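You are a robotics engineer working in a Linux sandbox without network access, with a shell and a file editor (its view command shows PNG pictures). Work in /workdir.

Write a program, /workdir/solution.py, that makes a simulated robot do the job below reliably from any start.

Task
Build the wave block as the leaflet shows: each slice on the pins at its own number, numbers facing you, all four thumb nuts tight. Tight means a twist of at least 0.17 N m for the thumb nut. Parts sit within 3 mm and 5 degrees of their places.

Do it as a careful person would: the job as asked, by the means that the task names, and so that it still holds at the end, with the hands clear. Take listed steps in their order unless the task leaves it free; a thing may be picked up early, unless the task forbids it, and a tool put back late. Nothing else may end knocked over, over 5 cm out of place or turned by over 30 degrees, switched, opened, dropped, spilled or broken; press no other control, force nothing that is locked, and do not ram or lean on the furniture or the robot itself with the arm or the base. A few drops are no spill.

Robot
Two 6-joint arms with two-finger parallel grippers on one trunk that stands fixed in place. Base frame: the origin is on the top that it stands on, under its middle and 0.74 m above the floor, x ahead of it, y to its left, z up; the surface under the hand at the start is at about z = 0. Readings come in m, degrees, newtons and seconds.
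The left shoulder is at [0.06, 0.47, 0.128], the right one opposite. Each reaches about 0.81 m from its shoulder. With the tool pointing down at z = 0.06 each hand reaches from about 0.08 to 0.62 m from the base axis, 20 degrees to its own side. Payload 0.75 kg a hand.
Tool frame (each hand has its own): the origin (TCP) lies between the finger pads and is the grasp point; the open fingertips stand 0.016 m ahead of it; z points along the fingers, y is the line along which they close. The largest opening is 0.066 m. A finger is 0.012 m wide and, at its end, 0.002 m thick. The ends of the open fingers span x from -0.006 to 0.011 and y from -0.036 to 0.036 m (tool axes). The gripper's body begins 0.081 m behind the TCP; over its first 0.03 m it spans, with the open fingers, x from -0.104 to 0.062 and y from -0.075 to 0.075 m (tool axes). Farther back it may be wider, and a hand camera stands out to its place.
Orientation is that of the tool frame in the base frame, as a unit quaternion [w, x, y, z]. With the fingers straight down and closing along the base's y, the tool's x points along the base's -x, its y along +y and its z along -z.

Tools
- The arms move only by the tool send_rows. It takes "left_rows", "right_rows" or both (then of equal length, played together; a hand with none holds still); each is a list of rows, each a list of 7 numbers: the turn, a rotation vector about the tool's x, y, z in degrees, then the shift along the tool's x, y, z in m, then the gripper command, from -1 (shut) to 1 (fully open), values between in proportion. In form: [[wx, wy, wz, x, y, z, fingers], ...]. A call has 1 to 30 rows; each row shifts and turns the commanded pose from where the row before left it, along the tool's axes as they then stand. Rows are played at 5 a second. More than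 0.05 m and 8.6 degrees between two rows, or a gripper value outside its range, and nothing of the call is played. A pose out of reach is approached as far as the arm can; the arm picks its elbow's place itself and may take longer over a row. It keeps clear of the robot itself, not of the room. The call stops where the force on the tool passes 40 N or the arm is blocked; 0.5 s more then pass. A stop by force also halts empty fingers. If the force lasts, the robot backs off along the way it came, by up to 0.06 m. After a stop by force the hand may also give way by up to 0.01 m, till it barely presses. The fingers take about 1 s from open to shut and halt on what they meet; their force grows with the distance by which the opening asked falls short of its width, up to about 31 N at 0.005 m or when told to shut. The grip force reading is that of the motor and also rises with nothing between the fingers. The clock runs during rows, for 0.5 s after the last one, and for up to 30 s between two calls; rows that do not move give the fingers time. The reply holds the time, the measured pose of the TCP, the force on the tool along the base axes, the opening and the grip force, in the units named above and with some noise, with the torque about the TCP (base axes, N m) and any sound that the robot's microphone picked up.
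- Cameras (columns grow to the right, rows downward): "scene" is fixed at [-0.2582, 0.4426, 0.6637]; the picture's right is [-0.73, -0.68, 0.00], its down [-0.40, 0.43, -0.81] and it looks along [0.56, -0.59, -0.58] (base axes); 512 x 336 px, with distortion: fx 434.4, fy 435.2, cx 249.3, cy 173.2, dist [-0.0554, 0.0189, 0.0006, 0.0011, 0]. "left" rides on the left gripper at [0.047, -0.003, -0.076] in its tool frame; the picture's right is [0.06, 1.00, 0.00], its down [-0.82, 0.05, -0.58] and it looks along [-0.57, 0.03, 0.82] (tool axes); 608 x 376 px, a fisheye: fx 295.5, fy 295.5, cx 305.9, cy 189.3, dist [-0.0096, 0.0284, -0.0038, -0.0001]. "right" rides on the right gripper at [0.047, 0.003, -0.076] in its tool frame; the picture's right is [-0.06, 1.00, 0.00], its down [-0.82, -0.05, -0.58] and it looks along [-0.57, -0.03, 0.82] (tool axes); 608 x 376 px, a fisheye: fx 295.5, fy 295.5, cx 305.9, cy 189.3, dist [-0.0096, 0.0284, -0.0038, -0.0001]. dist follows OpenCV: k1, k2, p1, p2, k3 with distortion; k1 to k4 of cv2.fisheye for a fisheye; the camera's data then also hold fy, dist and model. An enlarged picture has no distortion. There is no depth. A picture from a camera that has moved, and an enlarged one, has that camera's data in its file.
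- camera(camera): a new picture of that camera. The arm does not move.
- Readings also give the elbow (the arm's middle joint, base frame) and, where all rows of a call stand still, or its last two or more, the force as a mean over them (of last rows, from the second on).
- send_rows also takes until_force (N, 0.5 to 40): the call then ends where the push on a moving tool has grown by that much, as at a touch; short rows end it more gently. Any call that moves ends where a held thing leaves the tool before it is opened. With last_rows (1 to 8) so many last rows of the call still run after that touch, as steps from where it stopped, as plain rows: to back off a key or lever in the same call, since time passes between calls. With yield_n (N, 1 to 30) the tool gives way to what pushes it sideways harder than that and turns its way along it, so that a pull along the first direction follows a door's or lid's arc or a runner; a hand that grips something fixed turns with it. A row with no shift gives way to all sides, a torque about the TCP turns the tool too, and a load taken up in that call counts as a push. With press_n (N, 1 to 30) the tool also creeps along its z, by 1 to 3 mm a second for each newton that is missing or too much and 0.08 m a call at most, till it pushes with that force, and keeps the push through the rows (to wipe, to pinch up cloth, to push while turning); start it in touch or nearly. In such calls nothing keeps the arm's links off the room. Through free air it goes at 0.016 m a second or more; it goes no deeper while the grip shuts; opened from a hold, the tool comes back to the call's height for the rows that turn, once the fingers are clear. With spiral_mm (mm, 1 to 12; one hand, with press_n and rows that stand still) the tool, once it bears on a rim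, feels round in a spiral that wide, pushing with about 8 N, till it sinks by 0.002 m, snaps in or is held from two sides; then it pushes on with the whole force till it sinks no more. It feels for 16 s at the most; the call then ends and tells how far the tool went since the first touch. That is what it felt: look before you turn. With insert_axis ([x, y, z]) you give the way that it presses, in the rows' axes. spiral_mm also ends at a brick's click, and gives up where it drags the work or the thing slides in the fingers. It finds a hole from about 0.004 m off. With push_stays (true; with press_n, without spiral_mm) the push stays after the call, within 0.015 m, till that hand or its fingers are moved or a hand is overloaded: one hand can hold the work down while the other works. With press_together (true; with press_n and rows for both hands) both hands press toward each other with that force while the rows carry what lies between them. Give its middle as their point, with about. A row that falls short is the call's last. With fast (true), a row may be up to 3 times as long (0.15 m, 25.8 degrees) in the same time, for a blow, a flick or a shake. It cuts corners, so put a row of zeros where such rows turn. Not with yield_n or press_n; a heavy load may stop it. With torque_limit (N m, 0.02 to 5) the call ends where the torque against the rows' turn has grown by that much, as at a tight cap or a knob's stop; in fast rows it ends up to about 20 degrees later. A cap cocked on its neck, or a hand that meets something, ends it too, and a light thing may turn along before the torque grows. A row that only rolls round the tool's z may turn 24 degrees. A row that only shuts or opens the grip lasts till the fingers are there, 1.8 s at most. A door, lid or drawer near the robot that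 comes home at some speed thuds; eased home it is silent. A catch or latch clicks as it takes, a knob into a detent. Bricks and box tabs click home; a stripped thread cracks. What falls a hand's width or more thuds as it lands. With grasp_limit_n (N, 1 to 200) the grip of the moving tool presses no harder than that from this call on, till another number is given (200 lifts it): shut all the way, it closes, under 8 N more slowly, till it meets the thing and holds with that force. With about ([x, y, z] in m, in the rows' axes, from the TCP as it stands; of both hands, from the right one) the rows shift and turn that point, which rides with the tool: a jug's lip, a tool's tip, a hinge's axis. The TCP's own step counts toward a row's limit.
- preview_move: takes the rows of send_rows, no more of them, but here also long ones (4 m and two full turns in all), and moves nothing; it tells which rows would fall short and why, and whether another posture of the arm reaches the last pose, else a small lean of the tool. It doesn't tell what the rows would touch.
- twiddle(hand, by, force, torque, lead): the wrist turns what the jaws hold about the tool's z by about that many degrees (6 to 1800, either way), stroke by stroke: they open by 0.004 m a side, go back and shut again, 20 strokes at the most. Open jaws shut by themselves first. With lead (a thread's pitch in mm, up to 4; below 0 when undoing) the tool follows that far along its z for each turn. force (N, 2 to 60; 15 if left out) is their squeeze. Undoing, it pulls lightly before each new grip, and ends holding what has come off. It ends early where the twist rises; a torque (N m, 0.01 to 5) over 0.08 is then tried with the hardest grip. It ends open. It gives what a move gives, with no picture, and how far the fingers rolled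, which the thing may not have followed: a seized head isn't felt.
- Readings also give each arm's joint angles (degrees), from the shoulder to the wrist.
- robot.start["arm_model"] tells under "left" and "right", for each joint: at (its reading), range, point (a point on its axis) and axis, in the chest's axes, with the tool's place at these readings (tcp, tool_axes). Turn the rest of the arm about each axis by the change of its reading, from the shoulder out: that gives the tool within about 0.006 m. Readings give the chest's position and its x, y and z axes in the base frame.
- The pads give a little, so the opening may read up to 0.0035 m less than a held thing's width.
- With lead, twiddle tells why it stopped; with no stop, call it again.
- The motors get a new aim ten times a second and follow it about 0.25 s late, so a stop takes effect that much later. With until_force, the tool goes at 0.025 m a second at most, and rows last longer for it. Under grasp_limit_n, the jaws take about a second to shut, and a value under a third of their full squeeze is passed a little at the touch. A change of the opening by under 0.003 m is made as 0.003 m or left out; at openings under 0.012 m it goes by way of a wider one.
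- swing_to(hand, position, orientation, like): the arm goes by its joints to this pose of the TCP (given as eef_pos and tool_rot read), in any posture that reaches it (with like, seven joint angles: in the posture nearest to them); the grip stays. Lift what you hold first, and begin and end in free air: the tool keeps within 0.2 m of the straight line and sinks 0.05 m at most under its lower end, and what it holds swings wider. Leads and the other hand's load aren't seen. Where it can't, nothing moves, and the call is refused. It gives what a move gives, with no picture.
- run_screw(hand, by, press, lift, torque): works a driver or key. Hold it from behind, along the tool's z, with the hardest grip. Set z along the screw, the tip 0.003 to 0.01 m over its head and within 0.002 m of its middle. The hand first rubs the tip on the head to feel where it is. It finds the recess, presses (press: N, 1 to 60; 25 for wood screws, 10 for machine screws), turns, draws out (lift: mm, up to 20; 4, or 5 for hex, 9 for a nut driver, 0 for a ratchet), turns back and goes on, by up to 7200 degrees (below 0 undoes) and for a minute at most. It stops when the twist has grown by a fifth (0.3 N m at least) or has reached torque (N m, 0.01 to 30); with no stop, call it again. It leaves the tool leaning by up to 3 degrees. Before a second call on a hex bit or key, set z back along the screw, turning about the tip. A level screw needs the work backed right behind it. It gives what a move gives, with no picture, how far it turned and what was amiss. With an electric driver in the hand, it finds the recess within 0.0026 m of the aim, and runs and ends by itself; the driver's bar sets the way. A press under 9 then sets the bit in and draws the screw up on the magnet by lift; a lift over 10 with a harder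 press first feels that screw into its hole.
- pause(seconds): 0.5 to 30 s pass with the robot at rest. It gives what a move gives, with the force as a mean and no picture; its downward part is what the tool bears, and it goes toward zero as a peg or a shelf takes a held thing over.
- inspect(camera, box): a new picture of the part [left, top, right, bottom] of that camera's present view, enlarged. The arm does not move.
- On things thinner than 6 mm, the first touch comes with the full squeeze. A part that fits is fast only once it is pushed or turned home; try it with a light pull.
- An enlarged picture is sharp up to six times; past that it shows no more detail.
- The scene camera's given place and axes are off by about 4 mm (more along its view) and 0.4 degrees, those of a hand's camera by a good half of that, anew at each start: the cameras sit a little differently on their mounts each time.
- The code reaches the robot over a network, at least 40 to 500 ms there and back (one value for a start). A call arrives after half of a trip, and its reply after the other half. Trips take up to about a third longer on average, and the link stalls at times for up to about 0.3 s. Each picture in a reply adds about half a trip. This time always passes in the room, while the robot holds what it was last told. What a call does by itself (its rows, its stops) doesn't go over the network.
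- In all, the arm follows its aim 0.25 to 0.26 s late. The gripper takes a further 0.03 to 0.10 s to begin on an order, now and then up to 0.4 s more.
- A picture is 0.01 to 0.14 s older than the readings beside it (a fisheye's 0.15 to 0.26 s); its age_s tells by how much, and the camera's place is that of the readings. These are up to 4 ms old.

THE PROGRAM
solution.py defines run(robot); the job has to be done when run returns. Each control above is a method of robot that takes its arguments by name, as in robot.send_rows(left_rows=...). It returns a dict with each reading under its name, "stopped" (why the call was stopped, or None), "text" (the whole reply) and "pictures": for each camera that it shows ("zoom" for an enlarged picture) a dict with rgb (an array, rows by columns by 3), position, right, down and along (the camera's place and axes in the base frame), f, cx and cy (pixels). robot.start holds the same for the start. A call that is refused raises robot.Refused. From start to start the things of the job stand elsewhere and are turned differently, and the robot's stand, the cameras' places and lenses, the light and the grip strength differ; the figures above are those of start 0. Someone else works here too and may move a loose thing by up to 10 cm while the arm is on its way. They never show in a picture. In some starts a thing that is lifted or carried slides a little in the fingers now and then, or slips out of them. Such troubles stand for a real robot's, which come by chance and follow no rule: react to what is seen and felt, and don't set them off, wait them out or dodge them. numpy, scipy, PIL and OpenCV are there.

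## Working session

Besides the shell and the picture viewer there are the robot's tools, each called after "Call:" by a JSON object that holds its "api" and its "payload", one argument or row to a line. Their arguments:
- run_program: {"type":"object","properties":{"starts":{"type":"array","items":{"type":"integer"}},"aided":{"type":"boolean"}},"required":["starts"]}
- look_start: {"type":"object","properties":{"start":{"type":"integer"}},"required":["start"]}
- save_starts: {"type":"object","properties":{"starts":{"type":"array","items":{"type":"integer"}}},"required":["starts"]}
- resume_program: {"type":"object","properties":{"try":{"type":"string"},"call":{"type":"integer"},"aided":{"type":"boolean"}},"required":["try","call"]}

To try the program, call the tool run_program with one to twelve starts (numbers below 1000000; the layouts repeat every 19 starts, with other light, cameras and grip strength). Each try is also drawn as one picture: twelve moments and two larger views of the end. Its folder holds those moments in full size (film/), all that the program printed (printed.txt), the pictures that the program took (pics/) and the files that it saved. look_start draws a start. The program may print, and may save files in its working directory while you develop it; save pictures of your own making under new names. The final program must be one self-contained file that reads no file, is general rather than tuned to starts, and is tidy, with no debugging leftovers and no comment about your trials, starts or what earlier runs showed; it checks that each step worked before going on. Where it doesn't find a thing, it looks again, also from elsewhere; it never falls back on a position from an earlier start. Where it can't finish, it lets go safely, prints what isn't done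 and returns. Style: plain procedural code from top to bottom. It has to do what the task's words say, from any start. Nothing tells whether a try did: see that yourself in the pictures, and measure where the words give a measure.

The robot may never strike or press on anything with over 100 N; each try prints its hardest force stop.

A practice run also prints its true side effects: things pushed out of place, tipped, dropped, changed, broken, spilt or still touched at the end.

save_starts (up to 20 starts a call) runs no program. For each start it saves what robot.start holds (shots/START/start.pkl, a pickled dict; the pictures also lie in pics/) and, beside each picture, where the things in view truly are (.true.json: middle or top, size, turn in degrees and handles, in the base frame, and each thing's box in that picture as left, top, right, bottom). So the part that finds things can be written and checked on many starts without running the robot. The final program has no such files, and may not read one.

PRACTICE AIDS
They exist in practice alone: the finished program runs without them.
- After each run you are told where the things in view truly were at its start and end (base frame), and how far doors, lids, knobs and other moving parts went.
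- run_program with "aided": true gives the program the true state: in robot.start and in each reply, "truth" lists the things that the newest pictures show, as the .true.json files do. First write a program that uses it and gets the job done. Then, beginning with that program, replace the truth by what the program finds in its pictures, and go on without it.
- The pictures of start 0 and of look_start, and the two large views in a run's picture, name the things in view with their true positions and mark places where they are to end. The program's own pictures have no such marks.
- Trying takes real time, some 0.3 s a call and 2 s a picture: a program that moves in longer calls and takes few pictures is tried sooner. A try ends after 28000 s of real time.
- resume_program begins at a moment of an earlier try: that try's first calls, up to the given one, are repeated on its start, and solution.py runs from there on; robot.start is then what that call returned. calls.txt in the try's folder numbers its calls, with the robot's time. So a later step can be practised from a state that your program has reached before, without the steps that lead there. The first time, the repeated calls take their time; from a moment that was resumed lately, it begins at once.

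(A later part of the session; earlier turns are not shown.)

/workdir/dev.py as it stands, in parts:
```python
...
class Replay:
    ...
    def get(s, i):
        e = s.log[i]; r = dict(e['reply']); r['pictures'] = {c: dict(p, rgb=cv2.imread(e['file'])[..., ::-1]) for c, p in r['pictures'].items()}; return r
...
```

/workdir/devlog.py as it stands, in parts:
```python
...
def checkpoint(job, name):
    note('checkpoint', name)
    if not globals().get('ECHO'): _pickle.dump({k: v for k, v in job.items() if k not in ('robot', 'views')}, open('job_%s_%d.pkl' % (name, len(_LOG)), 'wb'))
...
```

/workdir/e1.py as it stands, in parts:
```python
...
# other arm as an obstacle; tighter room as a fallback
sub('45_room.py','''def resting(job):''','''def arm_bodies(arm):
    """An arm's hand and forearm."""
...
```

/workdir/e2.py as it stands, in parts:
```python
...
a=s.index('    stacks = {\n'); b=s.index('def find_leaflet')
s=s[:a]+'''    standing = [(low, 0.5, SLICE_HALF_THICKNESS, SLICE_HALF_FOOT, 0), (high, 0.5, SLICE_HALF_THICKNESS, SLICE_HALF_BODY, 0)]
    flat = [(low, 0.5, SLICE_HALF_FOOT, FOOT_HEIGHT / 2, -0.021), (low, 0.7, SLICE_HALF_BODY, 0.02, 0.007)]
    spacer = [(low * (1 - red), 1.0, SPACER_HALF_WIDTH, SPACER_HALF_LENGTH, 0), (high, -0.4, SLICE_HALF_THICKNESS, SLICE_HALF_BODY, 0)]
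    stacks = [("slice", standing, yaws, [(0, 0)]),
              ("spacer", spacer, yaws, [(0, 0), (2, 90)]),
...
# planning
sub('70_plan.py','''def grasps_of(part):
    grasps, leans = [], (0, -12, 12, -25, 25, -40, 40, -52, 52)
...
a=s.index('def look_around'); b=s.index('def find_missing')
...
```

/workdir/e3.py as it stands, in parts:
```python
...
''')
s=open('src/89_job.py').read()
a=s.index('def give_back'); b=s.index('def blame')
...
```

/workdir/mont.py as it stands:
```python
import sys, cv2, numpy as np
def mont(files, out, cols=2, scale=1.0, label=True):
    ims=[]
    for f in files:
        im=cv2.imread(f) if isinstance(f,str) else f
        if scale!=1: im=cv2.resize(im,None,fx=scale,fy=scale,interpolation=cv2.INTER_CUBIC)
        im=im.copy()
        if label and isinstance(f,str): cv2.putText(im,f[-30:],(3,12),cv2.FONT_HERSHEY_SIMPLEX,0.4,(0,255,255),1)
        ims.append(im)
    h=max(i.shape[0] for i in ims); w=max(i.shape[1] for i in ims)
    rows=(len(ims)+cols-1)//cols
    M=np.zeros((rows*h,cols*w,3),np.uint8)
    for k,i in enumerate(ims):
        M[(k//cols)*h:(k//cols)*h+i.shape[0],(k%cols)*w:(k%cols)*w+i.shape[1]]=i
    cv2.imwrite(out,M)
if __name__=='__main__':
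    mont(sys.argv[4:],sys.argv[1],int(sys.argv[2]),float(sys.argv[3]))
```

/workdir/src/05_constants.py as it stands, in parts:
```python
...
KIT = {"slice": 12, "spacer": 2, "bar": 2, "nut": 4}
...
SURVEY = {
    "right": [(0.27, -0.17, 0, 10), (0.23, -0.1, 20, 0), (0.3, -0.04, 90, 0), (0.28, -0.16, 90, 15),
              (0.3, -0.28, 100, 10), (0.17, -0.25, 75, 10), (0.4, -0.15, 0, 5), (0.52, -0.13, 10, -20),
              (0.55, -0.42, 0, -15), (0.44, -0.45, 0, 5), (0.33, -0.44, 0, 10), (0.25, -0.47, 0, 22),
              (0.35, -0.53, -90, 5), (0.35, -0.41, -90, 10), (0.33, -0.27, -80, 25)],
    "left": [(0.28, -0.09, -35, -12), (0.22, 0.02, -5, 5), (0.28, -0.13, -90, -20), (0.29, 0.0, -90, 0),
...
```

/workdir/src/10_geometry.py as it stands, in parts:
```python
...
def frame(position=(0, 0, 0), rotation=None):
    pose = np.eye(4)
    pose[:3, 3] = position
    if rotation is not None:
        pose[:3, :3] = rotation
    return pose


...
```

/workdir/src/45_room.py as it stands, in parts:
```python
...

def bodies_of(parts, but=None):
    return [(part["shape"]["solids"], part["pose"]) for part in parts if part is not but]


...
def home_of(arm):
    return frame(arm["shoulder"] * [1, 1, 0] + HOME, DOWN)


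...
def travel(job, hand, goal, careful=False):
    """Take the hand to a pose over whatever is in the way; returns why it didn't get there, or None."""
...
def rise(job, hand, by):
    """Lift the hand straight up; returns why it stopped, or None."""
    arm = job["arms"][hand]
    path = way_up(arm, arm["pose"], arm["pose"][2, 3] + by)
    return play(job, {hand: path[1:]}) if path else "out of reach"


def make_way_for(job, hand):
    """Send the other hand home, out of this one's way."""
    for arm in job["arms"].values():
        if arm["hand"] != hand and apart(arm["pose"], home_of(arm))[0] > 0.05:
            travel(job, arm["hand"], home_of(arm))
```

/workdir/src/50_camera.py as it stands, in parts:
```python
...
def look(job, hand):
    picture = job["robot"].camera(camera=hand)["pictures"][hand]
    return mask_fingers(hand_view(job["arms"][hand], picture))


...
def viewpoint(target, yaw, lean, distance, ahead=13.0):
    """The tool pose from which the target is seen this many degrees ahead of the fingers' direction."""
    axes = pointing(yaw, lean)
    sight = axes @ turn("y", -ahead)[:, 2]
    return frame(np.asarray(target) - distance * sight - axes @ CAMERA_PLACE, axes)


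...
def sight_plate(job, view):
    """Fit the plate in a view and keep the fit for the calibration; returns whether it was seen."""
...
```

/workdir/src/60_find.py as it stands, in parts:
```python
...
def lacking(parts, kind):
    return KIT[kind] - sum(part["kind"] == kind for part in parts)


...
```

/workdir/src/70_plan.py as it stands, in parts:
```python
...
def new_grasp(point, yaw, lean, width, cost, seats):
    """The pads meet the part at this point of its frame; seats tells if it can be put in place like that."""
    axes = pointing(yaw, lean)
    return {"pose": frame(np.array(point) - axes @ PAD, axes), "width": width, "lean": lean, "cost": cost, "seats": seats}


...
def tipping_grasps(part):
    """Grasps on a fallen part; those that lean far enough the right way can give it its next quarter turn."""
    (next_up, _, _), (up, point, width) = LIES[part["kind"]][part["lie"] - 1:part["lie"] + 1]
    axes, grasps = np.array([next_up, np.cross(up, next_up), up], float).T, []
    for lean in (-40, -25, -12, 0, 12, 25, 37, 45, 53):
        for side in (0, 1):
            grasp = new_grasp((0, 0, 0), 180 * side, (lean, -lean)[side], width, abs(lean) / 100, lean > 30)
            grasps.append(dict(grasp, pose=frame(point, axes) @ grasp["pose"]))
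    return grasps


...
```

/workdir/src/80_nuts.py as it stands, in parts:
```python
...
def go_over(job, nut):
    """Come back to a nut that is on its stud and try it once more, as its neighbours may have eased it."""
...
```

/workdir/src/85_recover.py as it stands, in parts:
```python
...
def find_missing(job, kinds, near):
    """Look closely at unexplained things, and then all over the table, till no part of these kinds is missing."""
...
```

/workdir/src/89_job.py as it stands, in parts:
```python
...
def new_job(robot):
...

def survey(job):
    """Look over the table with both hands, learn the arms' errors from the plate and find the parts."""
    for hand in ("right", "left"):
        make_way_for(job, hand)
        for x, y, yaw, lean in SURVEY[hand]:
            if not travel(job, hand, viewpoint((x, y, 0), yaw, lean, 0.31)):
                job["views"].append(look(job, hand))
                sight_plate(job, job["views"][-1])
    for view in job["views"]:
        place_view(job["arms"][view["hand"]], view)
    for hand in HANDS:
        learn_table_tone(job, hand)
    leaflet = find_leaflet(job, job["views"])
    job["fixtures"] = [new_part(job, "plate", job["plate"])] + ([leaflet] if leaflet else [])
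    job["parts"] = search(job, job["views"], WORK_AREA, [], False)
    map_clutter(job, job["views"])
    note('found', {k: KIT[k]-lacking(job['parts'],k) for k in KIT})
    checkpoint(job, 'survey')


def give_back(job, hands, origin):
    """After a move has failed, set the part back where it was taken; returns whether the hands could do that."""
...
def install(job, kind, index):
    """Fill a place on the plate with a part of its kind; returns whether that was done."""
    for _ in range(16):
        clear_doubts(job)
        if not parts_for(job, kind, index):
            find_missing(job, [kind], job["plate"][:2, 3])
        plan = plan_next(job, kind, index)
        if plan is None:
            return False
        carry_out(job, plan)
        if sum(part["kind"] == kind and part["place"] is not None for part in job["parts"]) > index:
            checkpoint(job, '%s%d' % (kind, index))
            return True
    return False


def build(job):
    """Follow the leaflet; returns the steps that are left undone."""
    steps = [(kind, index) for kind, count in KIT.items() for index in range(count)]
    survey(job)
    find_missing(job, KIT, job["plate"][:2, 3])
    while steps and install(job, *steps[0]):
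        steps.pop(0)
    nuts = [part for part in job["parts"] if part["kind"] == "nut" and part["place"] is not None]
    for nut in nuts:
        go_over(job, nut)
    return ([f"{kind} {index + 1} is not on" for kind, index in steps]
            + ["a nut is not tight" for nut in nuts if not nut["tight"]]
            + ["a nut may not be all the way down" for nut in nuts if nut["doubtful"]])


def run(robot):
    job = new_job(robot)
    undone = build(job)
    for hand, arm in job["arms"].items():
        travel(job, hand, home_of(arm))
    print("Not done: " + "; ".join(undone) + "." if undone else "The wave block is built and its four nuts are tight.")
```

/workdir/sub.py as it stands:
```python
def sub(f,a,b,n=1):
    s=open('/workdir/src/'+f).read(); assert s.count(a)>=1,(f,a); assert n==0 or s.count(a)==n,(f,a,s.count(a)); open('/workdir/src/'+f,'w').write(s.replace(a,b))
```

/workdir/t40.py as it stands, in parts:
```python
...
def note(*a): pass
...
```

View /workdir/v/m.png

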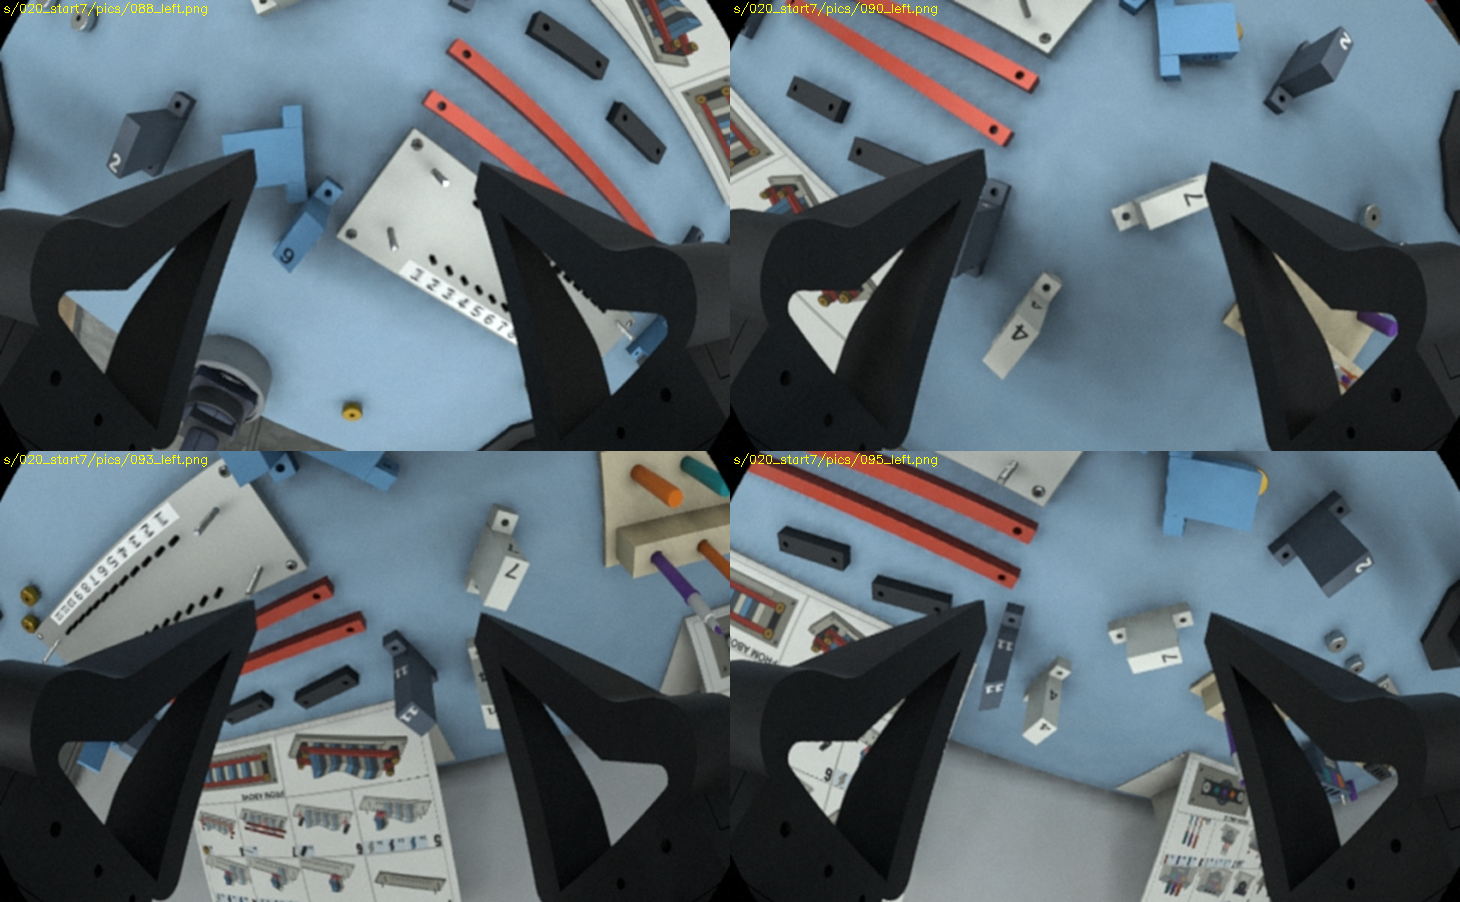

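```bash
cd /workdir; cat ev.sh
```

```text
#!/bin/bash
for d in "$@"; do echo "== $d $(grep -c gripped $d/notes.txt) grips, $(grep -c spiral $d/notes.txt) spirals"; grep "left the tool\|LOST\|FAILED\|NOT PICKED\|no route\|short\|search_again\|missing\|force on\|blocked\|REFUSED\|Error\|found\|cost inf\|slide" $d/notes.txt | sed 's/; the commanded.*//; s/(the readings.*//; s/out of reach, approached as far as the arm can//' | cut -c1-${W:-150} | head -${N:-14}; done
```

```bash
cd /workdir && python3 - <<'E'
exec(open('dev.py').read())
import glob
fs=[]
for r in ['020_start0','020_start3','020_start12','020_start7']:
    fs+=sorted(glob.glob('runs/%s/pics/*zoom.png'%r))[:4]
print(fs)
ims=[cv2.resize(cv2.imread(f),(300,300)) for f in fs]
while len(ims)%6: ims.append(ims[0]*0)
cv2.imwrite('v/m.png',np.vstack([np.hstack(ims[i:i+6]) for i in range(0,len(ims),6)]))
E
```

```text
['runs/020_start0/pics/118_zoom.png', 'runs/020_start0/pics/121_zoom.png', 'runs/020_start0/pics/141_zoom.png', 'runs/020_start0/pics/143_zoom.png', 'runs/020_start3/pics/130_zoom.png', 'runs/020_start3/pics/132_zoom.png', 'runs/020_start3/pics/151_zoom.png', 'runs/020_start3/pics/154_zoom.png', 'runs/020_start12/pics/155_zoom.png', 'runs/020_start12/pics/158_zoom.png', 'runs/020_start12/pics/182_zoom.png', 'runs/020_start12/pics/185_zoom.png', 'runs/020_start7/pics/146_zoom.png', 'runs/020_start7/pics/148_zoom.png', 'runs/020_start7/pics/174_zoom.png', 'runs/020_start7/pics/176_zoom.png']
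```

View /workdir/v/m.png

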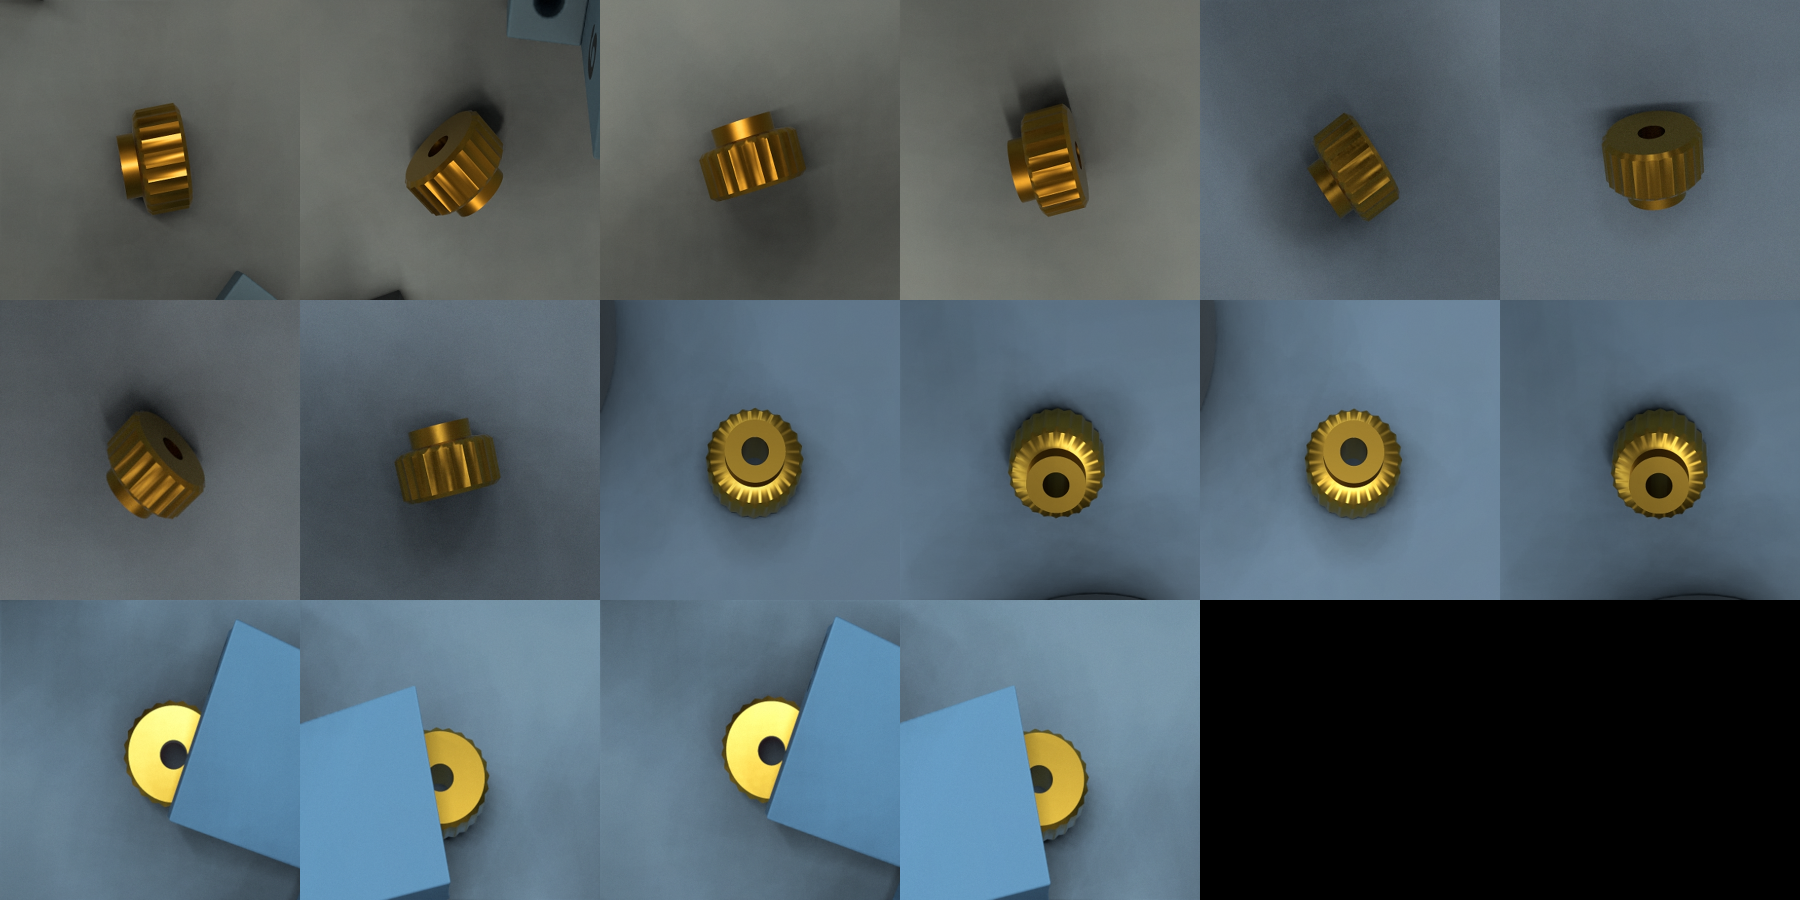

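```bash
cd /workdir && cp -r src src_old4 && python3 - <<'E'
from sub import sub
sub('70_plan.py','''    for lean in (-40, -25, -12, 0, 12, 25, 37, 45, 53):
        for side in (0, 1):
            grasp = new_grasp((0, 0, 0), 180 * side, (lean, -lean)[side], width, abs(lean) / 100, lean > 30)
            grasps.append(dict(grasp, pose=frame(point, axes) @ grasp["pose"]))
    return grasps
''','''    for yaw in range(0, 360, 30 if up[2] else 180):
        for lean in (0, -12, 12, -25, 25, -37, 37, -45, 45, -53, 53):
            tips = lean * {0: 1, 180: -1}.get(yaw, 0) > 30
            grasp = new_grasp((0, 0, 0), yaw, lean, width, abs(lean) / 100, tips)
            grasps.append(dict(grasp, pose=frame(point, axes) @ grasp["pose"]))
    return grasps
''')
sub('89_job.py','''    """Look over the table with both hands, learn the arms' errors from the plate and find the parts."""
    for hand in ("right", "left"):
        make_way_for(job, hand)
        for x, y, yaw, lean in SURVEY[hand]:
            if not travel(job, hand, viewpoint((x, y, 0), yaw, lean, 0.31)):
                job["views"].append(look(job, hand))
                sight_plate(job, job["views"][-1])
    for view in job["views"]:
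''','''    """Look over the table with both hands, learn the arms' errors from the plate and find the parts.

    Returns whether both hands have seen the plate.
    """
    for distance in (0.31, 0.36):
        for hand in ("right", "left"):
            if len(job["arms"][hand]["sightings"]) < 3:
                look_over(job, hand, distance)
    if not all(arm["sightings"] for arm in job["arms"].values()):
        return False
    for view in job["views"]:
''')
sub('89_job.py','''def survey(job):''','''def look_over(job, hand, distance):
    """Take pictures of the table all round this hand, and sight the plate in each that shows it."""
    make_way_for(job, hand)
    for x, y, yaw, lean in SURVEY[hand]:
        if not travel(job, hand, viewpoint((x, y, 0), yaw, lean, distance)):
            job["views"].append(look(job, hand))
            sight_plate(job, job["views"][-1])


def survey(job):''')
sub('89_job.py','''    note('found', {k: KIT[k]-lacking(job['parts'],k) for k in KIT})
    checkpoint(job, 'survey')
''','''    note('found', {k: KIT[k]-lacking(job['parts'],k) for k in KIT}, [len(a['sightings']) for a in job['arms'].values()])
    checkpoint(job, 'survey')
    return True
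''')
s=open('src/89_job.py').read()
s=s[:s.index('def build(job):')]+'''def build(job):
    """Follow the leaflet as far as that goes: the slices by their numbers, the spacers, the bars and the nuts."""
    if not survey(job):
        print("The plate with the pins is not to be seen.")
        return
    find_missing(job, KIT, job["plate"][:2, 3])
    for kind, index in [(kind, index) for kind, count in KIT.items() for index in range(count)]:
        if not install(job, kind, index):
            break
    for nut in placed_parts(job, "nut"):
        go_over(job, nut)


def clear_hands(job):
    """Set down what is still held, and take both hands away from the work."""
    holding = [hand for hand, arm in job["arms"].items() if arm["held"]]
    if holding:
        give_back(job, holding, job["arms"][holding[0]]["held"]["rest"])
    for hand, arm in job["arms"].items():
        if travel(job, hand, home_of(arm)):
            rise(job, hand, 0.06)


def left_undone(job):
    missing = {kind: count - len(placed_parts(job, kind)) for kind, count in KIT.items()}
    nuts = placed_parts(job, "nut")
    return ([f"{count} of the {kind}s not in place" for kind, count in missing.items() if count]
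            + ["a nut not tight" for nut in nuts if not nut["tight"]]
            + ["a nut perhaps not all the way down" for nut in nuts if nut["doubtful"]])


def run(robot):
    job = new_job(robot)
    try:
        build(job)
    except robot.Refused as refusal:
        print("The robot refused a call:", refusal)
    clear_hands(job)
    undone = left_undone(job)
    print("Not done: " + "; ".join(undone) + "." if undone else "The wave block is built and its four nuts are tight.")
'''
open('src/89_job.py','w').write(s)
sub('89_job.py','''        if sum(part["kind"] == kind and part["place"] is not None for part in job["parts"]) > index:''','''        if len(placed_parts(job, kind)) > index:''')
sub('45_room.py','''def bodies_of(parts, but=None):''','''def placed_parts(job, kind):
    return [part for part in job["parts"] if part["kind"] == kind and part["place"] is not None]


def bodies_of(parts, but=None):''')
E
python3 build.py && cat t45.py | head -20; cat t40.py
```

```text
2418 lines
# inverted nut in run 018
exec(open('dev.py').read())
def upgrade(job):
    job['shapes']=kit_shapes(); job['room']=room_bodies(job['arms'])
    job['finger skin']=np.minimum(job['finger skin'],[1,1,0.0155])
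    for p in job['parts']+job['fixtures']:
        p.setdefault('lie',0); p.setdefault('rest',np.eye(4)); p['shape']=job['shapes'][p['number'] or p['kind']]
    return job
if __name__=='__main__':
    d=glob.glob('runs/018_*')[0]; R=Replay(d); pk=d+'/job_again_318.pkl'
    calls=[i+1 for i,e in enumerate(R.log) if e['call']=='camera' and (345<i<355 or 364<i<374 or 312<i<319)]
    print(calls)
    views=[state_at(d,pk,c)[1] for c in calls]; job=upgrade(state_at(d,pk,calls[0])[0])
    for vs in (views[:2],views[2:5],views[5:]):
        for lie,yaw in [(0,0),(2,0),(1,0),(1,90)]:
            p=examine(job,vs,laid_part(job,'nut',lie,upright(0.0165,-0.1605,0,yaw)),job['fixtures']); print(lie,yaw,round(p['support'],2),p['pose'][:3,3]*1000)
    p=examine(job,views,laid_part(job,'nut',2,upright(0.0165,-0.1605,0,0)),job['fixtures'])
    ims=[]
    for v in views:
        f=fit_pose([v],p['shape'],p['pose'],level_spread(p['pose'],2,1))
exec(open('dev.py').read())
ECHO=False
def note(*a): pass
for f in sys.argv[1:]:
    job=pickle.load(open(f,'rb')); job['room']=room_bodies(job['arms']); print('==',f)
    for a in job['arms'].values(): a['failures']=[]; a['held']=None
    cnt={}
    for p in job['parts']:
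        p['doubtful']=False
        if p['kind']!='nut':
            i=(p['number']-1) if p['number'] else cnt.setdefault(p['kind'],-1)+1; cnt[p['kind']]=i
            p['place']=seat_of(p['kind'],i); p['pose']=job['plate']@p['place']
    for i in range(4):
        if not parts_for(job,'nut',i): continue
        t=time.time()
        for it in range(4):
            pl=plan_next(job,'nut',i)
            if pl is None: print('NO PLAN',[p['pose'][:2,3] for p in parts_for(job,'nut',i)]); break
            p=pl['part']; h,g=list(pl['grasps'].items())[0]; a=job['arms'][h]; tool=p['pose']@g['pose']
            a['gap']=opening_for(g,pl['slack']); a['grip']=grip_for(a['gap']+0.02); lo=lookout(job,a,tool); a['grip']=grip_for(a['gap'])
            r=None
            if lo is not None: a['pose']=lo; r=find_route(job,a,tool)
            print('  nut',i,p['pose'][:2,3],pl['way'],h,'lean',g['lean'],'lookout',lo is not None and (lo-tool)[:3,3]*1000,'route',r and [len(x) for x in r],joints_for(a,tool).round(0),round(time.time()-t,1))
            if pl['way']=='seat': break
            p['pose']=pl['goal']
        p=pl['part'] if pl else parts_for(job,'nut',i)[0]; p['pose']=goals_of(job,'nut',i)[0]; p['place']=seat_of('nut',i)
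```

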